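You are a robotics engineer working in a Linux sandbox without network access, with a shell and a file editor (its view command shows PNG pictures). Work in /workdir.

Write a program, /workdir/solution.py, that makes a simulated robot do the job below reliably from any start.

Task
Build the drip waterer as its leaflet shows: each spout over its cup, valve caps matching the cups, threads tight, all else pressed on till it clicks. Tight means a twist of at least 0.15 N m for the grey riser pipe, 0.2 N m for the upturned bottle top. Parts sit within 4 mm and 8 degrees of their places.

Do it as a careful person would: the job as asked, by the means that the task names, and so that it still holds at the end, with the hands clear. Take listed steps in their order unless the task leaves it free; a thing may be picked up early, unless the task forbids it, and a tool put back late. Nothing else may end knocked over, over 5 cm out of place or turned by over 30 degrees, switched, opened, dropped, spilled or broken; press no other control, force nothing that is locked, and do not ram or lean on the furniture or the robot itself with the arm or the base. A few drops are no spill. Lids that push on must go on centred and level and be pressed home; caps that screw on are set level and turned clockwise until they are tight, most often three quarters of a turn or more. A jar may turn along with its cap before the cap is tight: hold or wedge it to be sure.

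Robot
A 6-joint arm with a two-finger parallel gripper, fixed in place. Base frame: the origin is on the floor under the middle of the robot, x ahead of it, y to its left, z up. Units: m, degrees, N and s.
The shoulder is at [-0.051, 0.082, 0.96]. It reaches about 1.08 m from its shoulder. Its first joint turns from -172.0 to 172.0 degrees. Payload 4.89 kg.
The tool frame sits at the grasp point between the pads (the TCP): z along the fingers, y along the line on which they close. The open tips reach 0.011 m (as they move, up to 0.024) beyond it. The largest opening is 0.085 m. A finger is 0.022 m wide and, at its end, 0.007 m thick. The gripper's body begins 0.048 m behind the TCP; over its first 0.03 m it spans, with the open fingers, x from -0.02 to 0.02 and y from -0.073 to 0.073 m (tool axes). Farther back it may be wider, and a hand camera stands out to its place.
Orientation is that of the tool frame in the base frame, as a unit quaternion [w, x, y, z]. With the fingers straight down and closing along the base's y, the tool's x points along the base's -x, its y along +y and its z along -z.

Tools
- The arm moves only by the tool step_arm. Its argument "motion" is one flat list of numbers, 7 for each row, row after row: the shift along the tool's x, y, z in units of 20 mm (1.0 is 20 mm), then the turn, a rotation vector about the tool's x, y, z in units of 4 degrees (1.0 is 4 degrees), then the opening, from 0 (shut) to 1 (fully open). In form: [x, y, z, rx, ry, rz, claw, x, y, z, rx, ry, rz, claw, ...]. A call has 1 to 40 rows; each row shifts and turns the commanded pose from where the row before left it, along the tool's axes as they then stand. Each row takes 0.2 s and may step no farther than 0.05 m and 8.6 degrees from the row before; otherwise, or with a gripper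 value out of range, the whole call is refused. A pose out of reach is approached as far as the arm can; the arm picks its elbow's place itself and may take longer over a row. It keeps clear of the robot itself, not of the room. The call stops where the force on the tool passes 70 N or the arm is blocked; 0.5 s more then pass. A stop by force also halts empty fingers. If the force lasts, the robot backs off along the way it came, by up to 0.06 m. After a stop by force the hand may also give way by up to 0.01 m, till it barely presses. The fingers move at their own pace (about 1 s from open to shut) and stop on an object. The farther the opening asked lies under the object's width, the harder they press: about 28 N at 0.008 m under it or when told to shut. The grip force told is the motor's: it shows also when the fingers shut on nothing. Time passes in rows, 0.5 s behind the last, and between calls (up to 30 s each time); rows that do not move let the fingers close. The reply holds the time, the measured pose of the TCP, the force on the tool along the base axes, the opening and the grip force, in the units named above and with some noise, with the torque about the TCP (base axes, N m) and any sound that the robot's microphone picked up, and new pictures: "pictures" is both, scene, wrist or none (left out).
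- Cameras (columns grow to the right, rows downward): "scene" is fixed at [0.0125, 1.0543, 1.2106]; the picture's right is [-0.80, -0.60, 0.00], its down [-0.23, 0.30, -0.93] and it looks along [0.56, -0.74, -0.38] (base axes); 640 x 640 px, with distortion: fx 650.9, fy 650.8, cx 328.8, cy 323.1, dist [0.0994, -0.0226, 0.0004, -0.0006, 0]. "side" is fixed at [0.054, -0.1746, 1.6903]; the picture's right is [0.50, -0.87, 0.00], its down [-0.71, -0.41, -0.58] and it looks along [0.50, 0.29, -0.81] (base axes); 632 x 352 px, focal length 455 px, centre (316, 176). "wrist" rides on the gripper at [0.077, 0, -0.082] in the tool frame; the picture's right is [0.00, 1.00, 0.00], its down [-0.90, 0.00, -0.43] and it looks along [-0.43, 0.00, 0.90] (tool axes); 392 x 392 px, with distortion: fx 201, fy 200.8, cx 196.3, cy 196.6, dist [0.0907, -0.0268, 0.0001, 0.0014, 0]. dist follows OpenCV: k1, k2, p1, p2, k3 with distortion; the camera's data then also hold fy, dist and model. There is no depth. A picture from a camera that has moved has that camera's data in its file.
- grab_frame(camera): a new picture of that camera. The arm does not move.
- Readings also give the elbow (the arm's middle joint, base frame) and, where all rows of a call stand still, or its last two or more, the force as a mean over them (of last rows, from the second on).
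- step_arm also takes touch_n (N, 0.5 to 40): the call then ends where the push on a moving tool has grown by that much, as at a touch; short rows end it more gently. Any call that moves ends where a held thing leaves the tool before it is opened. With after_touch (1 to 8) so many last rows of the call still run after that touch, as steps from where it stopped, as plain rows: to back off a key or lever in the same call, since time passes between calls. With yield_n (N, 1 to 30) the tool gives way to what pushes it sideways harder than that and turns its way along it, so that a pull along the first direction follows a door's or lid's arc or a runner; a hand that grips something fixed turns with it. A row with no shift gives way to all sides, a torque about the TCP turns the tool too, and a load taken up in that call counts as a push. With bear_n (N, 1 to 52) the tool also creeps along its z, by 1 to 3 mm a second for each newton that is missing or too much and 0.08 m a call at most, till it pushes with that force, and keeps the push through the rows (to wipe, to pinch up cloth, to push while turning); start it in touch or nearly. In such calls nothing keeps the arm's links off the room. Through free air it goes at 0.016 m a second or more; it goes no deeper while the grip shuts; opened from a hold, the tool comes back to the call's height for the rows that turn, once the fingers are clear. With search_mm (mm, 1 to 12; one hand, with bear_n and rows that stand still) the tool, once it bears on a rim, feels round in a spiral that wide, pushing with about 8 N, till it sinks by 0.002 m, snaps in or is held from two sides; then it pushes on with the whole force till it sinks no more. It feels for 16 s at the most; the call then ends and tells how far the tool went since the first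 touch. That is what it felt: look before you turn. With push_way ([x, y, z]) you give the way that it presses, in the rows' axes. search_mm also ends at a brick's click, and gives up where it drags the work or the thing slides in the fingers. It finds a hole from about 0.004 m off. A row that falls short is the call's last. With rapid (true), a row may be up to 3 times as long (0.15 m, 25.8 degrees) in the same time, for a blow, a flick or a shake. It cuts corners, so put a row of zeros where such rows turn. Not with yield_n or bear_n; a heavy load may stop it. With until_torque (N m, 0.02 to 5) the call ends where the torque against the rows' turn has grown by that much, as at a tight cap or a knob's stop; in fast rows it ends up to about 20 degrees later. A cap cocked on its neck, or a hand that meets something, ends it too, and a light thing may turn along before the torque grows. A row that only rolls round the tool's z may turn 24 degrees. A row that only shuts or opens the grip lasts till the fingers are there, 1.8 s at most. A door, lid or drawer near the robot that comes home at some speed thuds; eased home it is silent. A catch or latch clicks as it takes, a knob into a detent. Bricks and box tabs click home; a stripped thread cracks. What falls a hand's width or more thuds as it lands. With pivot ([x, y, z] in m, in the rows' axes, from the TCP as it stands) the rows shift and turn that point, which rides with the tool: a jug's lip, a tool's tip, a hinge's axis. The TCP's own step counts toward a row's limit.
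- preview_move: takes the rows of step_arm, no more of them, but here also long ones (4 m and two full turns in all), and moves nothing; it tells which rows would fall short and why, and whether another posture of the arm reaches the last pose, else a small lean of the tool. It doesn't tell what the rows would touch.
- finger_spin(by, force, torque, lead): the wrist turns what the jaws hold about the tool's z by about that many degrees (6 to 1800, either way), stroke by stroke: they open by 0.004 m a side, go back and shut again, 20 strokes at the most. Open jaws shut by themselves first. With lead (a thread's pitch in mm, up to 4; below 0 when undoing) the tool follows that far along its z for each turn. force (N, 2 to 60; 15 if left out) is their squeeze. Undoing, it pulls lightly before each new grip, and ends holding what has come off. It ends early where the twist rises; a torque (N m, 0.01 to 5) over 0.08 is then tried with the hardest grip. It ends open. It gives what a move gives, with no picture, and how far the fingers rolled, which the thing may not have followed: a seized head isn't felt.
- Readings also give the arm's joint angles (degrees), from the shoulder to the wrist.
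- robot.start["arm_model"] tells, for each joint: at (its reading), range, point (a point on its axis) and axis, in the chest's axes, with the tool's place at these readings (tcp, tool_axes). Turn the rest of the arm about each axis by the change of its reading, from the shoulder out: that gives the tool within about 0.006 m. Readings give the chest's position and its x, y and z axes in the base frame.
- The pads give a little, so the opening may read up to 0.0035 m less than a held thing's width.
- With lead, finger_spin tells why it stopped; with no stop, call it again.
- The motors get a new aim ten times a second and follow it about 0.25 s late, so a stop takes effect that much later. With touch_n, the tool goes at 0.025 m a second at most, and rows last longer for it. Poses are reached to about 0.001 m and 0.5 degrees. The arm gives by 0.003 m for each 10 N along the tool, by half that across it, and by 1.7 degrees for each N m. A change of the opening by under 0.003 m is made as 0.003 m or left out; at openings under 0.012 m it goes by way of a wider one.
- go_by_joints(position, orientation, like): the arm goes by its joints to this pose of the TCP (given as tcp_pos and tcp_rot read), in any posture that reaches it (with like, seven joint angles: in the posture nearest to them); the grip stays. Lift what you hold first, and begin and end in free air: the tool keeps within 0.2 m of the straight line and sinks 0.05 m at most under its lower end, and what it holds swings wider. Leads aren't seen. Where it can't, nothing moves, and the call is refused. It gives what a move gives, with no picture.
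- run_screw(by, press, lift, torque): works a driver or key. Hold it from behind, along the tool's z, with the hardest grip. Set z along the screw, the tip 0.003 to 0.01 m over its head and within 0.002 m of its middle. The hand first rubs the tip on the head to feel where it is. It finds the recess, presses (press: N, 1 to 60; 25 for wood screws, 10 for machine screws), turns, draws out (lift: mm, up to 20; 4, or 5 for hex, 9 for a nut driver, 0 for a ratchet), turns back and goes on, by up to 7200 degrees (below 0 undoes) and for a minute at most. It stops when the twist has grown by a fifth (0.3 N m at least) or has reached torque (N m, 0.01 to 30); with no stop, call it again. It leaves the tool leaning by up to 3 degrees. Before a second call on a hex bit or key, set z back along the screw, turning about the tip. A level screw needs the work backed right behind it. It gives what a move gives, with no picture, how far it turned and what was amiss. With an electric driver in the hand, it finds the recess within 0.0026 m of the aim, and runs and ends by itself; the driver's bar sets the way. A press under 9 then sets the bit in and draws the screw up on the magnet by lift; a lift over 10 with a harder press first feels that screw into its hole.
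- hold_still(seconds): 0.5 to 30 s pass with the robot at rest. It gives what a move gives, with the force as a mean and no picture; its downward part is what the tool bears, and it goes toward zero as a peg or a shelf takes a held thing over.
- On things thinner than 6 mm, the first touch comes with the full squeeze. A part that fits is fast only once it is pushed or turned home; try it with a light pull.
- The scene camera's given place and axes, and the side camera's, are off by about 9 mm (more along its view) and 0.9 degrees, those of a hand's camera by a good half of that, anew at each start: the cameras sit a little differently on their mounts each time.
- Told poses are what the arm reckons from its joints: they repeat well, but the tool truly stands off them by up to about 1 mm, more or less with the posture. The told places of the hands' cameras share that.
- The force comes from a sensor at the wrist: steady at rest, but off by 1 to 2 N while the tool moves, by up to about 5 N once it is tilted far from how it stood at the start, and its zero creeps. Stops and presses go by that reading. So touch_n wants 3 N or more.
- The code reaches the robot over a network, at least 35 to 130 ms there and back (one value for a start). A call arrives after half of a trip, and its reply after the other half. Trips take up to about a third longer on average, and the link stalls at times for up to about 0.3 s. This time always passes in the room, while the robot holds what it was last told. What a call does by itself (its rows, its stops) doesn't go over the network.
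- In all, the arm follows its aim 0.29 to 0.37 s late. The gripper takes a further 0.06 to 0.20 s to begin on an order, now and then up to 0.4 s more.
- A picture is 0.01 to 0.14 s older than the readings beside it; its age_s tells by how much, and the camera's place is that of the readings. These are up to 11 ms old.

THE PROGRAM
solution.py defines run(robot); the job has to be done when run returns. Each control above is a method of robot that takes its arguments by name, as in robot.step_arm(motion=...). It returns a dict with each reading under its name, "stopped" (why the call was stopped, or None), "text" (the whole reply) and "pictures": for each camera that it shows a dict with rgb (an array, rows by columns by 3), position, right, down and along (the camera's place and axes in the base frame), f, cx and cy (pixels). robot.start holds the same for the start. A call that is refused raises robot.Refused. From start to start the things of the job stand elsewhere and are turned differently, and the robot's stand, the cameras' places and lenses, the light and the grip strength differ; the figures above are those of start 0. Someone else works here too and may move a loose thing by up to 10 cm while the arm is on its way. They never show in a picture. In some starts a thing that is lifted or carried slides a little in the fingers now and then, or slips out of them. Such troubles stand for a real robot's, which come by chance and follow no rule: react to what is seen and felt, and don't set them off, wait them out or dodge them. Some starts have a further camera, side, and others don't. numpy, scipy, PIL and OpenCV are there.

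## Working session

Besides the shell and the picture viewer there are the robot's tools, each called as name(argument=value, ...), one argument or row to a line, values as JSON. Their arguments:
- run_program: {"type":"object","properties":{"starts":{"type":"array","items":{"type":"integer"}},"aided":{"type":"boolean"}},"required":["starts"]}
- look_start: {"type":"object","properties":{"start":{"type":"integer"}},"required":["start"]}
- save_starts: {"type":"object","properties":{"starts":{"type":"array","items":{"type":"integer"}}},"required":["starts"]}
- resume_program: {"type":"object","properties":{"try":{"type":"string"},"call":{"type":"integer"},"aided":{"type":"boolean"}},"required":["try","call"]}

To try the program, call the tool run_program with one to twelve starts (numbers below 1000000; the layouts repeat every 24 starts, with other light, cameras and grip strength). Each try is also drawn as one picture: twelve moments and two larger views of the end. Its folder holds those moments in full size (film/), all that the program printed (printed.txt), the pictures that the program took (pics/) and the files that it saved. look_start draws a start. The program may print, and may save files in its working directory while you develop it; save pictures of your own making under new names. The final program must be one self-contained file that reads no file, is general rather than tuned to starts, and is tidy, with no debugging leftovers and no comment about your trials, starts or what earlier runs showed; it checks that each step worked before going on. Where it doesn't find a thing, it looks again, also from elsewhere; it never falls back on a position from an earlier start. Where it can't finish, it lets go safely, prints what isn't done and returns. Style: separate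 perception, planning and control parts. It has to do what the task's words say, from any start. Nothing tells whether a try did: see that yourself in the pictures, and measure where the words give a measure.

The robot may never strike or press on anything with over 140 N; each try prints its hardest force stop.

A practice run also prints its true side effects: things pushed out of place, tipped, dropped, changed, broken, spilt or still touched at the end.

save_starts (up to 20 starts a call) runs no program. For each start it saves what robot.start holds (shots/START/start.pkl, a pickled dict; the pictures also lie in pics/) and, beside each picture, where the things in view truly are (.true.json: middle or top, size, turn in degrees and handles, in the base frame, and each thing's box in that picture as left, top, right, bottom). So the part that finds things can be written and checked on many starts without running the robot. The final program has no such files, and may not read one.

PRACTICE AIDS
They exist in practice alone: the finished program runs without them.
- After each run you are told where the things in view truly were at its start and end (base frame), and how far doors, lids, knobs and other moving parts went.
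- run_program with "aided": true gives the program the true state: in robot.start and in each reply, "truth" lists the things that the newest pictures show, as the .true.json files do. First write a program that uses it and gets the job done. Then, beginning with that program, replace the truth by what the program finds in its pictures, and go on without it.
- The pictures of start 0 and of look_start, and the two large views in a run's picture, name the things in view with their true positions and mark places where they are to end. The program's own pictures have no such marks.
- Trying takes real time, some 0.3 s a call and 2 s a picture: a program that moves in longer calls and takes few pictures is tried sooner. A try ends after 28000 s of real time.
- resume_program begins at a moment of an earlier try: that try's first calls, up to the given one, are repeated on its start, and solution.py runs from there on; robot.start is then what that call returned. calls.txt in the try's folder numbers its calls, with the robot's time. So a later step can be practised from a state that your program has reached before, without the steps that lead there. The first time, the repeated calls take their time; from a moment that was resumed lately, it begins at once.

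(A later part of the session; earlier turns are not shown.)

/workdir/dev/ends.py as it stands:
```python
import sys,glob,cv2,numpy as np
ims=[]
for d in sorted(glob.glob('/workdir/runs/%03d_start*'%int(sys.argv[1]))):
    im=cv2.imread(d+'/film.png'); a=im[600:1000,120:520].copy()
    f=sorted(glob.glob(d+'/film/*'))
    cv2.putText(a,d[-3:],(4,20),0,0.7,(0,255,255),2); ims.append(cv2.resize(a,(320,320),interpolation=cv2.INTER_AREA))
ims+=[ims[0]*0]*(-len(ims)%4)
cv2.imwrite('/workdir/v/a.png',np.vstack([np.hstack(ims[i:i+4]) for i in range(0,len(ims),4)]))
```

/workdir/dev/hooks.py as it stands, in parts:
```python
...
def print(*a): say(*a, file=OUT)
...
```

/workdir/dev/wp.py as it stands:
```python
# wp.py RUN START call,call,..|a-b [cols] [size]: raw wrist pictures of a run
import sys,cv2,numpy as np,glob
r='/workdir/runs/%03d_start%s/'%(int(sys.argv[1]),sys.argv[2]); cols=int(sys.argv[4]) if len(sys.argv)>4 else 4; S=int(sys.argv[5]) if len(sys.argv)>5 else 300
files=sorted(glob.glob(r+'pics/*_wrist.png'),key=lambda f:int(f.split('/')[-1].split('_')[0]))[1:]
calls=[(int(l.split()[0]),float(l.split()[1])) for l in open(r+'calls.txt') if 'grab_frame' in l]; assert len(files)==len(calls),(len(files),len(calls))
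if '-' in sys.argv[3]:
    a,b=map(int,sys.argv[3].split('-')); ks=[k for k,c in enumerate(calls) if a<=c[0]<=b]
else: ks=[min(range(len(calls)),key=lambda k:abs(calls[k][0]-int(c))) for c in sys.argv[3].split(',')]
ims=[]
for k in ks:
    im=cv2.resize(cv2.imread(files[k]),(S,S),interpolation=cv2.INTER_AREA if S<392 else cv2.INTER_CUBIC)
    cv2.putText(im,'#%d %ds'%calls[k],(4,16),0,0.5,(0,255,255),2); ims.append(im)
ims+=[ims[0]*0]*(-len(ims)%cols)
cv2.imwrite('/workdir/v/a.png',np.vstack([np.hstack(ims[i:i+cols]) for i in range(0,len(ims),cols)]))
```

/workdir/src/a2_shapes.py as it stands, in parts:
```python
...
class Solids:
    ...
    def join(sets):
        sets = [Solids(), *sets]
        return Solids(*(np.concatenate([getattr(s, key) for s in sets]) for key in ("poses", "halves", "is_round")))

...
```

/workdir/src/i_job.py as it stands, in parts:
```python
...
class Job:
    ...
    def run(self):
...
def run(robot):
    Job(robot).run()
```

View /workdir/v/a.png

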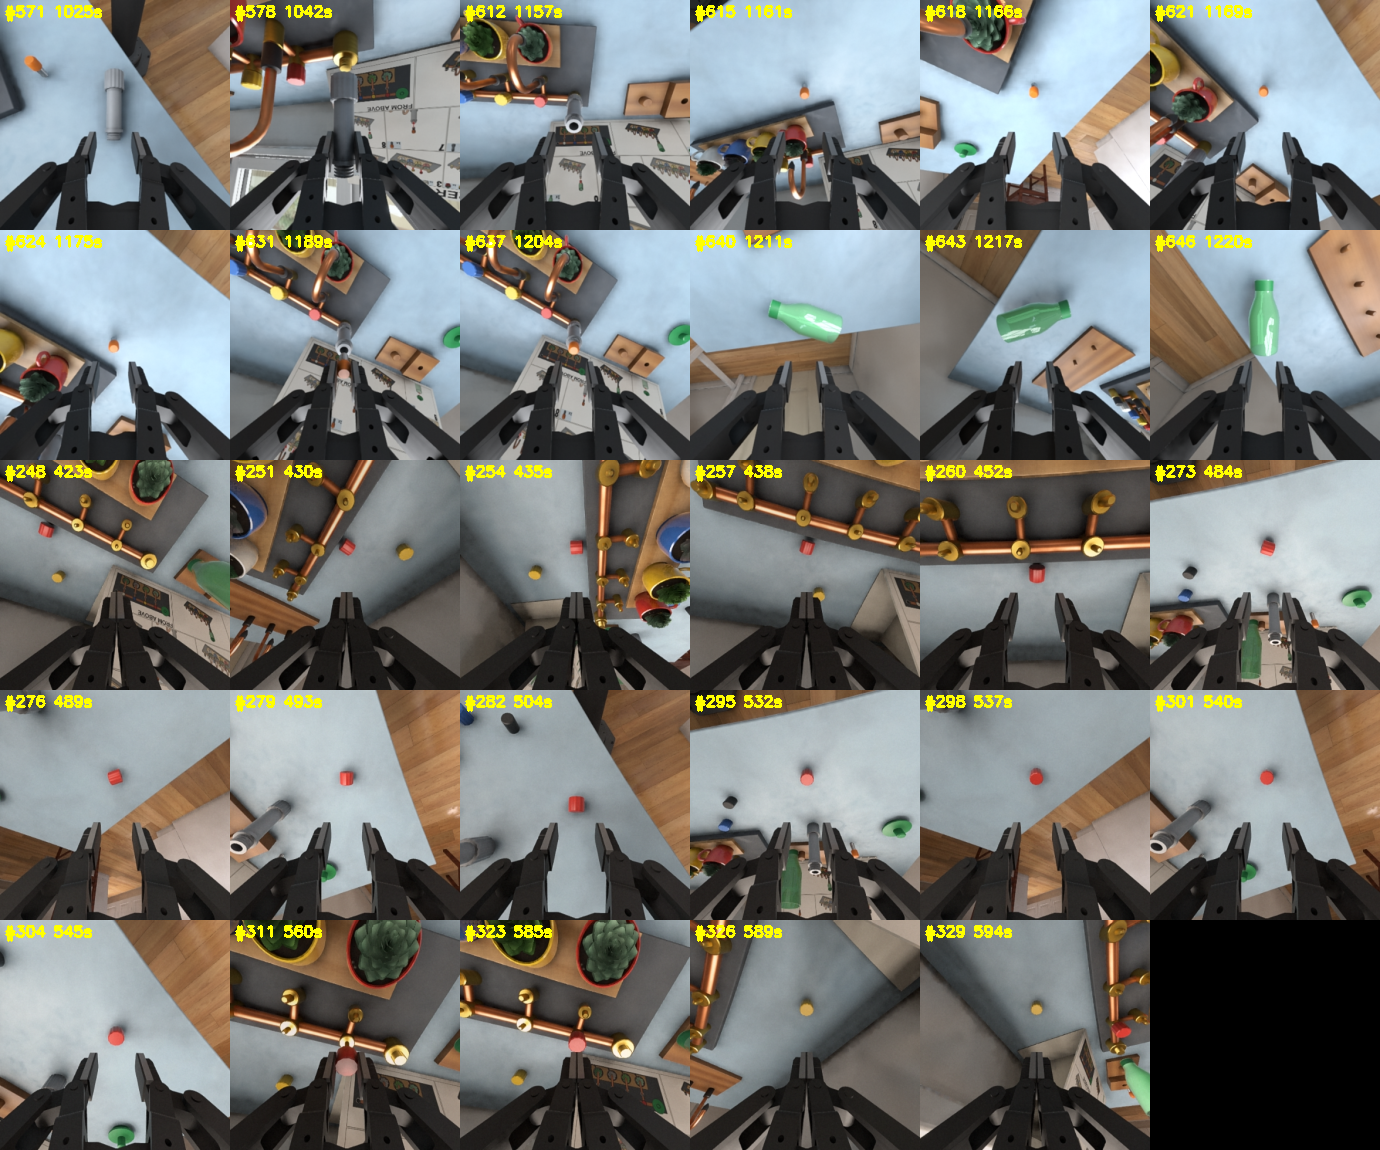

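run_program(
  starts=[276,277,278,279,280,281,282,283,284,285,286,287],
)

```text
start 276: the program ran to its end; ended at 1350 s after 705 calls; force stops 0; side effects: none; picture: runs/060_start276/film.png
truly, at the start (base frame, m): slate waterer base middle [0.699, 0.242, 0.749], turned -93.0 degrees; red succulent cup middle [0.524, 0.025, 0.757], turned 116.0 degrees; orange strainer middle [0.542, 0.581, 0.74], turned 128.0 degrees; blue succulent cup middle [0.571, -0.127, 0.757], turned 129.0 degrees; white succulent cup middle [0.5, 0.466, 0.757], turned -151.0 degrees; yellow succulent cup middle [0.65, 0.578, 0.757], turned -62.0 degrees; blue valve cap middle [0.791, 0.486, 0.73], turned -76.0 degrees; yellow valve cap middle [0.481, 0.305, 0.73], turned 129.0 degrees; copper spout middle [0.849, -0.089, 0.787], turned 177.0 degrees; copper spout middle [0.789, -0.086, 0.787], turned 177.0 degrees; copper spout middle [0.909, -0.092, 0.787], turned 177.0 degrees; white valve cap middle [0.55, 0.268, 0.73], turned 59.0 degrees; copper spout middle [0.969, -0.095, 0.787], turned 177.0 degrees; black drain cap middle [0.554, 0.361, 0.73], turned 140.0 degrees; grey riser pipe middle [0.653, 0.492, 0.735], turned 174.0 degrees; red valve cap middle [0.54, 0.109, 0.73], turned 77.0 degrees
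truly, at the end (base frame, m): slate waterer base middle [0.699, 0.243, 0.749], turned -93.0 degrees; red succulent cup middle [0.656, 0.336, 0.775], turned -153.0 degrees; orange strainer middle [0.765, 0.404, 0.87], turned 106.0 degrees; blue succulent cup middle [0.646, 0.186, 0.775], turned -154.0 degrees; white succulent cup middle [0.642, 0.11, 0.775], turned -152.0 degrees; yellow succulent cup middle [0.651, 0.261, 0.775], turned -155.0 degrees; blue valve cap middle [0.752, 0.184, 0.775], turned -155.0 degrees; yellow valve cap middle [0.756, 0.259, 0.775], turned 100.0 degrees; copper spout middle [0.69, 0.263, 0.82], turned -93.0 degrees; copper spout middle [0.694, 0.338, 0.82], turned -94.0 degrees; copper spout middle [0.685, 0.188, 0.82], turned -94.0 degrees; white valve cap middle [0.747, 0.109, 0.775], turned 35.0 degrees; copper spout middle [0.681, 0.114, 0.82], turned -94.0 degrees; black drain cap middle [0.744, 0.061, 0.774], turned 115.0 degrees; grey riser pipe middle [0.765, 0.404, 0.819], turned -66.0 degrees; red valve cap middle [0.761, 0.334, 0.775], turned 89.0 degrees
yellow valve cap: the fingers did not get hold of it
The waterer is built.

start 277: the program ran to its end; ended at 1260 s after 616 calls; force stops 0; side effects: none; picture: runs/060_start277/film.png
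truly, at the start (base frame, m): slate waterer base middle [0.613, 0.295, 0.749], turned -91.0 degrees; red succulent cup middle [0.437, 0.051, 0.757], turned 147.0 degrees; orange strainer middle [0.493, 0.633, 0.74], turned -151.0 degrees; blue succulent cup middle [0.436, -0.16, 0.757], turned 136.0 degrees; white succulent cup middle [0.348, 0.413, 0.757], turned -113.0 degrees; yellow succulent cup middle [0.382, 0.613, 0.757], turned -162.0 degrees; blue valve cap middle [0.439, 0.413, 0.73], turned -94.0 degrees; yellow valve cap middle [0.573, 0.052, 0.73], turned -62.0 degrees; copper spout middle [0.62, -0.079, 0.787], turned -178.0 degrees; copper spout middle [0.56, -0.081, 0.787], turned -178.0 degrees; copper spout middle [0.68, -0.078, 0.787], turned -178.0 degrees; white valve cap middle [0.383, 0.21, 0.73], turned 82.0 degrees; copper spout middle [0.74, -0.076, 0.787], turned -178.0 degrees; black drain cap middle [0.46, 0.229, 0.73], turned 105.0 degrees; grey riser pipe middle [0.464, 0.321, 0.735], turned 80.0 degrees; red valve cap middle [0.47, 0.179, 0.73], turned 71.0 degrees
truly, at the end (base frame, m): slate waterer base middle [0.613, 0.295, 0.749], turned -91.0 degrees; red succulent cup middle [0.565, 0.386, 0.775], turned -149.0 degrees; orange strainer middle [0.671, 0.459, 0.87], turned -175.0 degrees; blue succulent cup middle [0.562, 0.236, 0.775], turned -149.0 degrees; white succulent cup middle [0.561, 0.162, 0.775], turned -153.0 degrees; yellow succulent cup middle [0.564, 0.312, 0.775], turned -152.0 degrees; blue valve cap middle [0.668, 0.239, 0.775], turned -114.0 degrees; yellow valve cap middle [0.669, 0.314, 0.775], turned -39.0 degrees; copper spout middle [0.601, 0.239, 0.82], turned -89.0 degrees; copper spout middle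 [0.6, 0.165, 0.82], turned -91.0 degrees; copper spout middle [0.603, 0.315, 0.82], turned -91.0 degrees; white valve cap middle [0.667, 0.164, 0.775], turned 69.0 degrees; copper spout middle [0.604, 0.39, 0.82], turned -91.0 degrees; black drain cap middle [0.666, 0.116, 0.774], turned 60.0 degrees; grey riser pipe middle [0.672, 0.459, 0.819], turned 179.0 degrees; red valve cap middle [0.67, 0.389, 0.775], turned 100.0 degrees
The waterer is built.

start 278: the program ran to its end; ended at 1360 s after 710 calls; force stops 0; side effects: none; picture: runs/060_start278/film.png
truly, at the start (base frame, m): slate waterer base middle [0.708, 0.233, 0.749], turned -88.0 degrees; red succulent cup middle [0.561, 0.066, 0.757], turned -58.0 degrees; orange strainer middle [0.577, 0.516, 0.74], turned 65.0 degrees; blue succulent cup middle [0.562, -0.07, 0.757], turned 150.0 degrees; white succulent cup middle [0.462, 0.168, 0.757], turned -84.0 degrees; yellow succulent cup middle [0.567, 0.699, 0.757], turned -33.0 degrees; blue valve cap middle [0.507, 0.471, 0.73], turned 37.0 degrees; yellow valve cap middle [0.838, 0.135, 0.73], turned 72.0 degrees; copper spout middle [0.762, -0.126, 0.787], turned -162.0 degrees; copper spout middle [0.705, -0.145, 0.787], turned -162.0 degrees; copper spout middle [0.819, -0.107, 0.787], turned -162.0 degrees; white valve cap middle [0.588, 0.208, 0.73], turned 27.0 degrees; copper spout middle [0.876, -0.088, 0.787], turned -162.0 degrees; black drain cap middle [0.53, 0.224, 0.73], turned -4.0 degrees; grey riser pipe middle [0.479, 0.342, 0.735], turned 130.0 degrees; red valve cap middle [0.586, 0.288, 0.73], turned 156.0 degrees
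truly, at the end (base frame, m): slate waterer base middle [0.708, 0.233, 0.749], turned -88.0 degrees; red succulent cup middle [0.654, 0.322, 0.775], turned -150.0 degrees; orange strainer middle [0.758, 0.4, 0.87], turned 46.0 degrees; blue succulent cup middle [0.66, 0.171, 0.775], turned -146.0 degrees; white succulent cup middle [0.662, 0.096, 0.775], turned -151.0 degrees; yellow succulent cup middle [0.658, 0.246, 0.775], turned -150.0 degrees; blue valve cap middle [0.766, 0.18, 0.775], turned 9.0 degrees; yellow valve cap middle [0.763, 0.255, 0.775], turned 87.0 degrees; copper spout middle [0.699, 0.177, 0.82], turned -87.0 degrees; copper spout middle [0.702, 0.102, 0.82], turned -88.0 degrees; copper spout middle [0.696, 0.252, 0.82], turned -88.0 degrees; white valve cap middle [0.768, 0.105, 0.775], turned 28.0 degrees; copper spout middle [0.694, 0.327, 0.82], turned -88.0 degrees; black drain cap middle [0.77, 0.057, 0.774], turned -16.0 degrees; grey riser pipe middle [0.758, 0.399, 0.819], turned 166.0 degrees; red valve cap middle [0.76, 0.329, 0.775], turned 152.0 degrees
white cup: it is no longer where it was
The waterer is built.

start 279: the program ran to its end; ended at 1439 s after 729 calls; force stops 0; side effects: none; picture: runs/060_start279/film.png
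truly, at the start (base frame, m): slate waterer base middle [0.655, 0.32, 0.749], turned -93.0 degrees; red succulent cup middle [0.474, 0.113, 0.757], turned 81.0 degrees; orange strainer middle [0.4, 0.742, 0.74], turned -58.0 degrees; blue succulent cup middle [0.885, 0.274, 0.757], turned -5.0 degrees; white succulent cup middle [0.5, 0.588, 0.757], turned 0.0 degrees; yellow succulent cup middle [0.616, 0.578, 0.757], turned 94.0 degrees; blue valve cap middle [0.449, 0.408, 0.73], turned 150.0 degrees; yellow valve cap middle [0.503, 0.484, 0.73], turned 171.0 degrees; copper spout middle [0.662, -0.004, 0.787], turned -174.0 degrees; copper spout middle [0.602, -0.011, 0.787], turned -174.0 degrees; copper spout middle [0.721, 0.003, 0.787], turned -174.0 degrees; white valve cap middle [0.495, 0.365, 0.73], turned 92.0 degrees; copper spout middle [0.781, 0.01, 0.787], turned -174.0 degrees; black drain cap middle [0.856, 0.339, 0.73], turned -27.0 degrees; grey riser pipe middle [0.595, 0.836, 0.735], turned -118.0 degrees; red valve cap middle [0.453, 0.713, 0.73], turned 151.0 degrees
truly, at the end (base frame, m): slate waterer base middle [0.655, 0.32, 0.749], turned -93.0 degrees; red succulent cup middle [0.609, 0.413, 0.775], turned -152.0 degrees; orange strainer middle [0.718, 0.482, 0.87], turned -99.0 degrees; blue succulent cup middle [0.603, 0.263, 0.775], turned -153.0 degrees; white succulent cup middle [0.599, 0.189, 0.775], turned -155.0 degrees; yellow succulent cup middle [0.606, 0.338, 0.775], turned -151.0 degrees; blue valve cap middle [0.708, 0.262, 0.775], turned 125.0 degrees; yellow valve cap middle [0.712, 0.337, 0.775], turned 156.0 degrees; copper spout middle [0.642, 0.266, 0.82], turned -93.0 degrees; copper spout middle [0.638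, 0.191, 0.82], turned -94.0 degrees; copper spout middle [0.645, 0.34, 0.82], turned -91.0 degrees; white valve cap middle [0.705, 0.187, 0.775], turned 70.0 degrees; copper spout middle [0.649, 0.415, 0.82], turned -93.0 degrees; black drain cap middle [0.703, 0.14, 0.774], turned -43.0 degrees; grey riser pipe middle [0.719, 0.482, 0.819], turned -52.0 degrees; red valve cap middle [0.715, 0.412, 0.775], turned 125.0 degrees
red valve cap: the fingers did not get hold of it
The waterer is built.

start 280: the program ran to its end; ended at 1268 s after 629 calls; force stops 0; side effects: none; picture: runs/060_start280/film.png
truly, at the start (base frame, m): slate waterer base middle [0.562, 0.215, 0.749], turned -90.0 degrees; red succulent cup middle [0.775, 0.091, 0.757], turned 52.0 degrees; orange strainer middle [0.492, 0.729, 0.74], turned -52.0 degrees; blue succulent cup middle [0.407, -0.017, 0.757], turned -160.0 degrees; white succulent cup middle [0.456, 0.527, 0.757], turned -133.0 degrees; yellow succulent cup middle [0.349, 0.606, 0.757], turned -88.0 degrees; blue valve cap middle [0.431, 0.323, 0.73], turned -103.0 degrees; yellow valve cap middle [0.416, 0.094, 0.73], turned 69.0 degrees; copper spout middle [0.615, -0.104, 0.787], turned -173.0 degrees; copper spout middle [0.556, -0.112, 0.787], turned -173.0 degrees; copper spout middle [0.675, -0.097, 0.787], turned -173.0 degrees; white valve cap middle [0.31, 0.445, 0.73], turned -19.0 degrees; copper spout middle [0.734, -0.089, 0.787], turned -173.0 degrees; black drain cap middle [0.325, -0.045, 0.73], turned -70.0 degrees; grey riser pipe middle [0.416, 0.412, 0.735], turned -102.0 degrees; red valve cap middle [0.322, 0.38, 0.73], turned -136.0 degrees
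truly, at the end (base frame, m): slate waterer base middle [0.562, 0.215, 0.749], turned -90.0 degrees; red succulent cup middle [0.512, 0.306, 0.775], turned -148.0 degrees; blue succulent cup middle [0.512, 0.156, 0.775], turned -151.0 degrees; white succulent cup middle [0.514, 0.081, 0.775], turned -150.0 degrees; yellow succulent cup middle [0.513, 0.23, 0.775], turned -149.0 degrees; blue valve cap middle [0.619, 0.161, 0.775], turned -86.0 degrees; yellow valve cap middle [0.618, 0.236, 0.775], turned 83.0 degrees; copper spout middle [0.552, 0.16, 0.82], turned -89.0 degrees; copper spout middle [0.552, 0.085, 0.82], turned -89.0 degrees; copper spout middle [0.552, 0.235, 0.82], turned -89.0 degrees; white valve cap middle [0.619, 0.086, 0.775], turned -66.0 degrees; copper spout middle [0.551, 0.31, 0.82], turned -90.0 degrees; black drain cap middle [0.619, 0.038, 0.774], turned -72.0 degrees; grey riser pipe middle [0.618, 0.381, 0.819], turned -42.0 degrees; red valve cap middle [0.618, 0.311, 0.775], turned -164.0 degrees; upturned bottle top middle [0.618, 0.381, 0.925], turned -13.0 degrees
The waterer is built.

start 281: the program ran to its end; ended at 1382 s after 713 calls; force stops 0; side effects: none; picture: runs/060_start281/film.png
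truly, at the start (base frame, m): slate waterer base middle [0.564, 0.295, 0.749], turned -92.0 degrees; red succulent cup middle [0.392, 0.275, 0.757], turned 160.0 degrees; orange strainer middle [0.464, 0.533, 0.74], turned -3.0 degrees; blue succulent cup middle [0.411, 0.041, 0.757], turned -124.0 degrees; white succulent cup middle [0.385, 0.529, 0.757], turned -147.0 degrees; yellow succulent cup middle [0.478, 0.795, 0.757], turned 112.0 degrees; blue valve cap middle [0.32, 0.674, 0.73], turned 106.0 degrees; yellow valve cap middle [0.317, 0.191, 0.73], turned -29.0 degrees; copper spout middle [0.592, -0.051, 0.787], turned -170.0 degrees; copper spout middle [0.533, -0.061, 0.787], turned -170.0 degrees; copper spout middle [0.651, -0.04, 0.787], turned -170.0 degrees; white valve cap middle [0.31, 0.13, 0.73], turned 102.0 degrees; copper spout middle [0.711, -0.03, 0.787], turned -170.0 degrees; black drain cap middle [0.757, 0.268, 0.73], turned -101.0 degrees; grey riser pipe middle [0.594, 0.805, 0.735], turned 158.0 degrees; red valve cap middle [0.515, 0.575, 0.73], turned 103.0 degrees
truly, at the end (base frame, m): slate waterer base middle [0.564, 0.295, 0.749], turned -92.0 degrees; red succulent cup middle [0.519, 0.388, 0.775], turned -152.0 degrees; orange strainer middle [0.626, 0.458, 0.87], turned -17.0 degrees; blue succulent cup middle [0.512, 0.238, 0.775], turned -155.0 degrees; white succulent cup middle [0.509, 0.163, 0.775], turned -151.0 degrees; yellow succulent cup middle [0.516, 0.313, 0.775], turned -150.0 degrees; blue valve cap middle [0.618, 0.238, 0.775], turned 65.0 degrees; yellow valve cap middle [0.621, 0.313, 0.775], turned -23.0 degrees; copper spout middle [0.551, 0.24, 0.82], turned -92.0 degrees; copper spout middle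 [0.549, 0.165, 0.82], turned -92.0 degrees; copper spout middle [0.554, 0.315, 0.82], turned -92.0 degrees; white valve cap middle [0.615, 0.163, 0.775], turned 95.0 degrees; copper spout middle [0.557, 0.39, 0.82], turned -91.0 degrees; black drain cap middle [0.613, 0.115, 0.774], turned -147.0 degrees; grey riser pipe middle [0.627, 0.458, 0.819], turned -40.0 degrees; red valve cap middle [0.624, 0.388, 0.775], turned 132.0 degrees
yellow cup: it is no longer where it was
white cup: it is not to be seen in its place
The waterer is built.

start 282: the program ran to its end; ended at 1249 s after 631 calls; force stops 0; side effects: none; picture: runs/060_start282/film.png
truly, at the start (base frame, m): slate waterer base middle [0.552, 0.406, 0.749], turned -86.0 degrees; red succulent cup middle [0.354, 0.432, 0.757], turned 125.0 degrees; orange strainer middle [0.649, 0.636, 0.74], turned 89.0 degrees; blue succulent cup middle [0.333, 0.108, 0.757], turned -112.0 degrees; white succulent cup middle [0.391, 0.704, 0.757], turned 141.0 degrees; yellow succulent cup middle [0.496, 0.681, 0.757], turned -177.0 degrees; blue valve cap middle [0.352, 0.601, 0.73], turned 45.0 degrees; yellow valve cap middle [0.42, 0.127, 0.73], turned -19.0 degrees; copper spout middle [0.657, 0.03, 0.787], turned -151.0 degrees; copper spout middle [0.604, 0.001, 0.787], turned -151.0 degrees; copper spout middle [0.709, 0.059, 0.787], turned -151.0 degrees; white valve cap middle [0.396, 0.202, 0.73], turned 141.0 degrees; copper spout middle [0.761, 0.089, 0.787], turned -151.0 degrees; black drain cap middle [0.424, 0.423, 0.73], turned -17.0 degrees; grey riser pipe middle [0.54, 0.837, 0.735], turned 43.0 degrees; red valve cap middle [0.345, 0.513, 0.73], turned -141.0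 degrees
truly, at the end (base frame, m): slate waterer base middle [0.553, 0.406, 0.749], turned -86.0 degrees; red succulent cup middle [0.498, 0.493, 0.775], turned -146.0 degrees; orange strainer middle [0.597, 0.574, 0.87], turned 134.0 degrees; blue succulent cup middle [0.507, 0.344, 0.775], turned -147.0 degrees; white succulent cup middle [0.513, 0.269, 0.775], turned -145.0 degrees; yellow succulent cup middle [0.502, 0.418, 0.775], turned -144.0 degrees; blue valve cap middle [0.612, 0.355, 0.775], turned 6.0 degrees; yellow valve cap middle [0.607, 0.43, 0.775], turned 15.0 degrees; copper spout middle [0.541, 0.425, 0.82], turned -86.0 degrees; copper spout middle [0.536, 0.5, 0.82], turned -85.0 degrees; copper spout middle [0.546, 0.35, 0.82], turned -86.0 degrees; white valve cap middle [0.617, 0.28, 0.776], turned 150.0 degrees; copper spout middle [0.551, 0.276, 0.82], turned -87.0 degrees; black drain cap middle [0.62, 0.232, 0.774], turned -42.0 degrees; grey riser pipe middle [0.598, 0.574, 0.819], turned 151.0 degrees; red valve cap middle [0.602, 0.505, 0.775], turned -150.0 degrees
The waterer is built.

start 283: the program ran to its end; ended at 1678 s after 860 calls; force stops 0; side effects: none; picture: runs/060_start283/film.png
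truly, at the start (base frame, m): slate waterer base middle [0.523, 0.38, 0.749], turned -90.0 degrees; red succulent cup middle [0.34, 0.245, 0.757], turned -25.0 degrees; orange strainer middle [0.408, 0.698, 0.728], turned -141.0 degrees; blue succulent cup middle [0.309, 0.031, 0.757], turned -133.0 degrees; white succulent cup middle [0.382, 0.655, 0.757], turned -138.0 degrees; yellow succulent cup middle [0.493, 0.915, 0.757], turned 148.0 degrees; blue valve cap middle [0.349, 0.528, 0.73], turned 19.0 degrees; yellow valve cap middle [0.332, 0.424, 0.73], turned -32.0 degrees; copper spout middle [0.558, 0.024, 0.787], turned -173.0 degrees; copper spout middle [0.499, 0.017, 0.787], turned -173.0 degrees; copper spout middle [0.618, 0.031, 0.787], turned -173.0 degrees; white valve cap middle [0.272, 0.423, 0.73], turned -59.0 degrees; copper spout middle [0.678, 0.039, 0.787], turned -173.0 degrees; black drain cap middle [0.415, 0.447, 0.73], turned -98.0 degrees; grey riser pipe middle [0.334, 0.83, 0.735], turned -177.0 degrees; red valve cap middle [0.34, 0.751, 0.73], turned 162.0 degrees
truly, at the end (base frame, m): slate waterer base middle [0.522, 0.381, 0.749], turned -90.0 degrees; red succulent cup middle [0.472, 0.472, 0.775], turned -152.0 degrees; orange strainer middle [0.579, 0.545, 0.87], turned 37.0 degrees; blue succulent cup middle [0.473, 0.322, 0.775], turned -152.0 degrees; white succulent cup middle [0.472, 0.247, 0.775], turned -152.0 degrees; yellow succulent cup middle [0.473, 0.396, 0.775], turned -147.0 degrees; blue valve cap middle [0.578, 0.326, 0.775], turned -17.0 degrees; yellow valve cap middle [0.578, 0.401, 0.775], turned -37.0 degrees; copper spout middle [0.512, 0.326, 0.82], turned -89.0 degrees; copper spout middle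 [0.512, 0.252, 0.82], turned -93.0 degrees; copper spout middle [0.512, 0.401, 0.82], turned -90.0 degrees; white valve cap middle [0.578, 0.251, 0.775], turned -90.0 degrees; copper spout middle [0.512, 0.475, 0.82], turned -88.0 degrees; black drain cap middle [0.578, 0.203, 0.774], turned -53.0 degrees; grey riser pipe middle [0.579, 0.546, 0.819], turned 119.0 degrees; red valve cap middle [0.579, 0.476, 0.775], turned -169.0 degrees
white cup: it is not to be seen in its place
white cup's spout: it slipped out of the fingers
white cup's spout: the fingers met something
The waterer is built.

start 284: the program ran to its end; ended at 1857 s after 980 calls; force stops 0; side effects: none; picture: runs/060_start284/film.png
truly, at the start (base frame, m): slate waterer base middle [0.612, 0.348, 0.749], turned -178.0 degrees; red succulent cup middle [0.327, 0.436, 0.757], turned 75.0 degrees; orange strainer middle [0.397, 0.594, 0.74], turned 77.0 degrees; blue succulent cup middle [0.397, -0.037, 0.757], turned -163.0 degrees; white succulent cup middle [0.33, 0.554, 0.757], turned -66.0 degrees; yellow succulent cup middle [0.39, 0.896, 0.757], turned 16.0 degrees; blue valve cap middle [0.544, 0.584, 0.73], turned 26.0 degrees; yellow valve cap middle [0.498, 0.588, 0.73], turned -15.0 degrees; copper spout middle [0.588, 0.106, 0.787], turned -164.0 degrees; copper spout middle [0.53, 0.089, 0.787], turned -164.0 degrees; copper spout middle [0.645, 0.123, 0.787], turned -164.0 degrees; white valve cap middle [0.259, 0.703, 0.73], turned -128.0 degrees; copper spout middle [0.703, 0.14, 0.787], turned -164.0 degrees; black drain cap middle [0.274, 0.084, 0.73], turned 89.0 degrees; grey riser pipe middle [0.42, 0.806, 0.735], turned 7.0 degrees;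 red valve cap middle [0.318, 0.35, 0.73], turned 55.0 degrees
truly, at the end (base frame, m): slate waterer base middle [0.574, 0.345, 0.749], turned -178.0 degrees; red succulent cup middle [0.664, 0.399, 0.775], turned 121.0 degrees; orange strainer middle [0.741, 0.294, 0.87], turned 41.0 degrees; blue succulent cup middle [0.514, 0.394, 0.775], turned 120.0 degrees; white succulent cup middle [0.438, 0.391, 0.775], turned 126.0 degrees; yellow succulent cup middle [0.587, 0.395, 0.775], turned 125.0 degrees; blue valve cap middle [0.521, 0.288, 0.775], turned 28.0 degrees; yellow valve cap middle [0.596, 0.29, 0.775], turned -2.0 degrees; copper spout middle [0.593, 0.357, 0.82], turned -177.0 degrees; copper spout middle [0.668, 0.359, 0.82], turned -177.0 degrees; copper spout middle [0.519, 0.354, 0.82], turned -178.0 degrees; white valve cap middle [0.446, 0.286, 0.776], turned -140.0 degrees; copper spout middle [0.444, 0.352, 0.82], turned -178.0 degrees; black drain cap middle [0.398, 0.284, 0.774], turned 16.0 degrees; grey riser pipe middle [0.741, 0.294, 0.819], turned -143.0 degrees; red valve cap middle [0.671, 0.292, 0.775], turned 61.0 degrees
yellow cup: it is not to be seen in its place
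white cup: it is not to be seen in its place
red valve cap: the fingers did not get hold of it
red cup's spout: the fingers met something
blue cup's spout: the fingers met something
The waterer is built.

start 285: the program ran to its end; ended at 1412 s after 685 calls; force stops 0; side effects: none; picture: runs/060_start285/film.png
truly, at the start (base frame, m): slate waterer base middle [0.555, 0.35, 0.749], turned -90.0 degrees; red succulent cup middle [0.348, 0.159, 0.757], turned 12.0 degrees; orange strainer middle [0.532, 0.774, 0.74], turned -139.0 degrees; blue succulent cup middle [0.36, -0.045, 0.757], turned 172.0 degrees; white succulent cup middle [0.402, 0.589, 0.757], turned -149.0 degrees; yellow succulent cup middle [0.513, 0.648, 0.757], turned -109.0 degrees; blue valve cap middle [0.348, 0.27, 0.73], turned 57.0 degrees; yellow valve cap middle [0.444, 0.28, 0.73], turned 99.0 degrees; copper spout middle [0.606, -0.015, 0.787], turned 177.0 degrees; copper spout middle [0.546, -0.012, 0.787], turned 177.0 degrees; copper spout middle [0.665, -0.019, 0.787], turned 177.0 degrees; white valve cap middle [0.376, 0.513, 0.73], turned -31.0 degrees; copper spout middle [0.725, -0.022, 0.787], turned 177.0 degrees; black drain cap middle [0.693, 0.216, 0.73], turned 135.0 degrees; grey riser pipe middle [0.387, 0.447, 0.735], turned 4.0 degrees; red valve cap middle [0.393, 0.678, 0.73], turned -71.0 degrees
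truly, at the end (base frame, m): slate waterer base middle [0.555, 0.35, 0.749], turned -90.0 degrees; red succulent cup middle [0.507, 0.441, 0.775], turned -151.0 degrees; orange strainer middle [0.611, 0.515, 0.87], turned -162.0 degrees; blue succulent cup middle [0.505, 0.29, 0.775], turned -153.0 degrees; white succulent cup middle [0.506, 0.216, 0.775], turned -149.0 degrees; yellow succulent cup middle [0.505, 0.366, 0.775], turned -152.0 degrees; blue valve cap middle [0.611, 0.295, 0.775], turned 45.0 degrees; yellow valve cap middle [0.612, 0.37, 0.776], turned 111.0 degrees; copper spout middle [0.545, 0.296, 0.82], turned -91.0 degrees; copper spout middle [0.545, 0.22, 0.82], turned -90.0 degrees; copper spout middle [0.545, 0.37, 0.82], turned -90.0 degrees; white valve cap middle [0.611, 0.22, 0.775], turned -62.0 degrees; copper spout middle [0.545, 0.445, 0.82], turned -90.0 degrees; black drain cap middle [0.611, 0.172, 0.774], turned 118.0 degrees; grey riser pipe middle [0.611, 0.515, 0.819], turned 131.0 degrees; red valve cap middle [0.611, 0.445, 0.775], turned -101.0 degrees
The waterer is built.

start 286: the program ran to its end; ended at 1315 s after 636 calls; force stops 0; side effects: none; picture: runs/060_start286/film.png
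truly, at the start (base frame, m): slate waterer base middle [0.506, 0.422, 0.749], turned -90.0 degrees; red succulent cup middle [0.321, 0.176, 0.757], turned -64.0 degrees; orange strainer middle [0.626, 0.369, 0.74], turned 98.0 degrees; blue succulent cup middle [0.387, 0.066, 0.757], turned -100.0 degrees; white succulent cup middle [0.281, 0.589, 0.757], turned -153.0 degrees; yellow succulent cup middle [0.398, 0.68, 0.757], turned 102.0 degrees; blue valve cap middle [0.322, 0.356, 0.73], turned -38.0 degrees; yellow valve cap middle [0.332, 0.283, 0.73], turned -161.0 degrees; copper spout middle [0.54, 0.074, 0.787], turned 171.0 degrees; copper spout middle [0.48, 0.083, 0.787], turned 171.0 degrees; copper spout middle [0.599, 0.065, 0.787], turned 171.0 degrees; white valve cap middle [0.467, 0.676, 0.73], turned 138.0 degrees; copper spout middle [0.658, 0.056, 0.787], turned 171.0 degrees; black drain cap middle [0.397, 0.143, 0.73], turned 148.0 degrees; grey riser pipe middle [0.375, 0.891, 0.735], turned 27.0 degrees; red valve cap middle [0.386, 0.472, 0.73], turned 161.0 degrees
truly, at the end (base frame, m): slate waterer base middle [0.506, 0.422, 0.749], turned -90.0 degrees; red succulent cup middle [0.456, 0.513, 0.775], turned -150.0 degrees; orange strainer middle [0.563, 0.586, 0.87], turned 105.0 degrees; blue succulent cup middle [0.457, 0.362, 0.775], turned -151.0 degrees; white succulent cup middle [0.456, 0.287, 0.775], turned -150.0 degrees; yellow succulent cup middle [0.458, 0.437, 0.775], turned -148.0 degrees; blue valve cap middle [0.562, 0.367, 0.775], turned -51.0 degrees; yellow valve cap middle [0.562, 0.442, 0.775], turned -164.0 degrees; copper spout middle [0.495, 0.367, 0.82], turned -90.0 degrees; copper spout middle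 [0.495, 0.292, 0.82], turned -90.0 degrees; copper spout middle [0.496, 0.442, 0.82], turned -90.0 degrees; white valve cap middle [0.562, 0.292, 0.775], turned 101.0 degrees; copper spout middle [0.496, 0.517, 0.82], turned -89.0 degrees; black drain cap middle [0.562, 0.244, 0.774], turned 148.0 degrees; grey riser pipe middle [0.562, 0.587, 0.819], turned 145.0 degrees; red valve cap middle [0.562, 0.517, 0.775], turned 169.0 degrees
The waterer is built.

start 287: the program ran to its end; ended at 1451 s after 724 calls; force stops 0; side effects: none; picture: runs/060_start287/film.png
truly, at the start (base frame, m): slate waterer base middle [0.723, 0.199, 0.749], turned -177.0 degrees; red succulent cup middle [0.474, 0.038, 0.757], turned 12.0 degrees; orange strainer middle [0.512, 0.526, 0.728], turned 74.0 degrees; blue succulent cup middle [0.46, -0.062, 0.757], turned 147.0 degrees; white succulent cup middle [0.442, 0.557, 0.757], turned -141.0 degrees; yellow succulent cup middle [0.519, 0.41, 0.757], turned -26.0 degrees; blue valve cap middle [0.721, 0.449, 0.73], turned 98.0 degrees; yellow valve cap middle [0.801, 0.077, 0.73], turned 128.0 degrees; copper spout middle [0.667, -0.051, 0.787], turned -179.0 degrees; copper spout middle [0.607, -0.052, 0.787], turned -179.0 degrees; copper spout middle [0.727, -0.05, 0.787], turned -179.0 degrees; white valve cap middle [0.517, 0.502, 0.73], turned -8.0 degrees; copper spout middle [0.787, -0.049, 0.787], turned -179.0 degrees; black drain cap middle [0.697, 0.324, 0.73], turned 35.0 degrees; grey riser pipe middle [0.638, 0.427, 0.735], turned 103.0 degrees; red valve cap middle [0.507, 0.634, 0.73], turned -162.0 degrees
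truly, at the end (base frame, m): slate waterer base middle [0.686, 0.198, 0.749], turned -178.0 degrees; red succulent cup middle [0.775, 0.25, 0.775], turned 122.0 degrees; orange strainer middle [0.852, 0.147, 0.87], turned -106.0 degrees; blue succulent cup middle [0.625, 0.246, 0.775], turned 121.0 degrees; white succulent cup middle [0.551, 0.244, 0.775], turned 122.0 degrees; yellow succulent cup middle [0.7, 0.248, 0.775], turned 121.0 degrees; blue valve cap middle [0.633, 0.14, 0.775], turned 27.0 degrees; yellow valve cap middle [0.708, 0.142, 0.775], turned 168.0 degrees; copper spout middle [0.63, 0.207, 0.82], turned -178.0 degrees; copper spout middle [0.555, 0.204, 0.82], turned -178.0 degrees; copper spout middle [0.705, 0.209, 0.82], turned -178.0 degrees; white valve cap middle [0.558, 0.138, 0.775], turned -143.0 degrees; copper spout middle [0.78, 0.211, 0.82], turned -178.0 degrees; black drain cap middle [0.51, 0.136, 0.774], turned 99.0 degrees; grey riser pipe middle [0.852, 0.147, 0.819], turned -142.0 degrees; red valve cap middle [0.782, 0.145, 0.775], turned 52.0 degrees
yellow valve cap: it is no longer where it was
bottle top: it is no longer where it was
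The waterer is built.
```

```bash
cd /workdir; python dev/ends.py 60; cp v/a.png v/b.png; python - <<'E'
import subprocess,cv2,numpy as np
def frames(start):
    return [int(l.split()[0]) for l in open(f'runs/060_start{start}/calls.txt') if 'grab_frame' in l]
f=[c for c in frames(284) if 430<c<740]; print(len(f),f)
subprocess.run(['python','dev/wp.py','60','284',','.join(map(str,f[::2][:42])),'7','200'])
E
```

```text
74 [435, 446, 449, 452, 455, 458, 461, 464, 467, 474, 481, 484, 487, 490, 496, 499, 502, 505, 508, 511, 514, 523, 526, 529, 532, 535, 538, 541, 544, 551, 558, 561, 564, 567, 576, 579, 582, 585, 588, 591, 594, 597, 604, 611, 614, 617, 620, 626, 629, 632, 635, 638, 641, 644, 652, 655, 658, 661, 664, 667, 670, 673, 680, 687, 690, 693, 696, 704, 707, 715, 718, 721, 728, 739]
```

View /workdir/v/b.png

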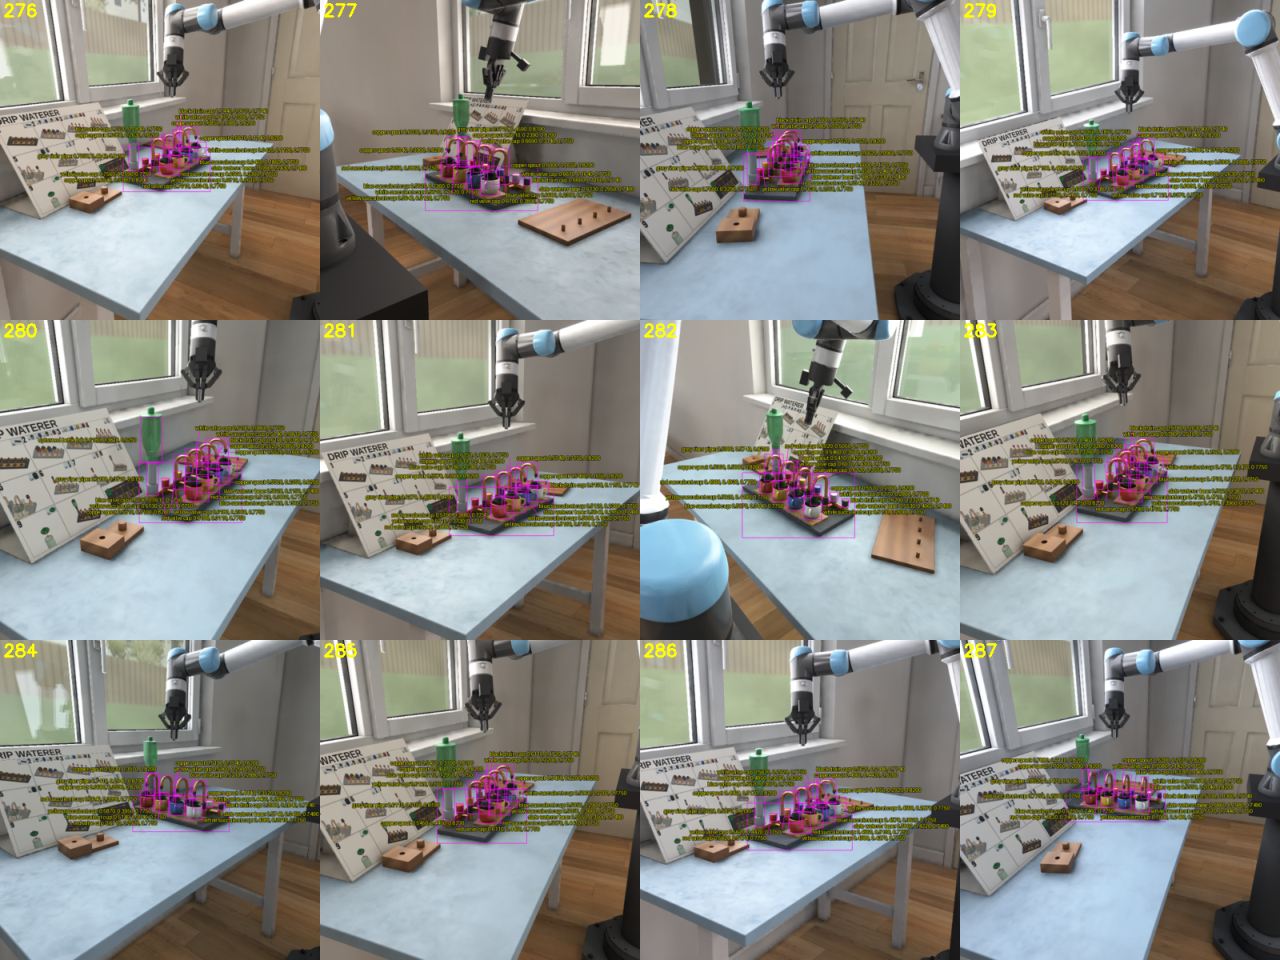

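View /workdir/v/a.png

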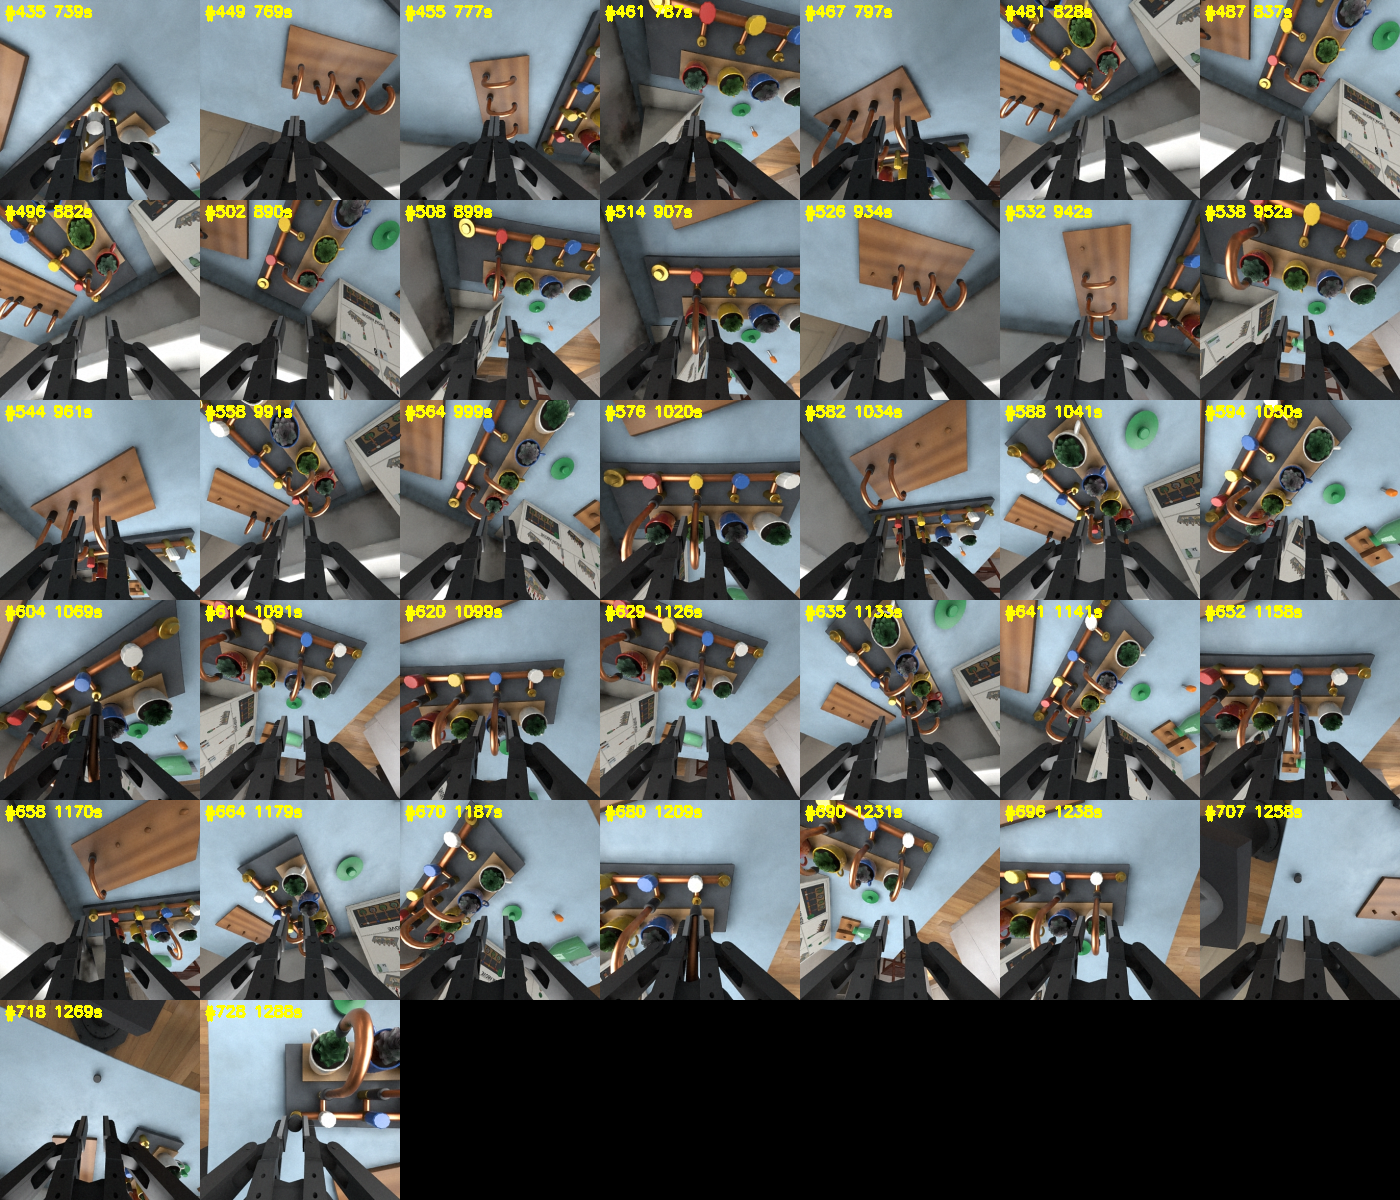

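```bash
cd /workdir && cmp solution.py /tmp/final_v6.py && echo identical && python -m py_compile solution.py && echo compiles && wc -l solution.py && grep -nE "open\(|pickle|imwrite|\.save\(|truth|np\.load|imread" solution.py | head
```

```text
identical
compiles
2443 solution.py
```

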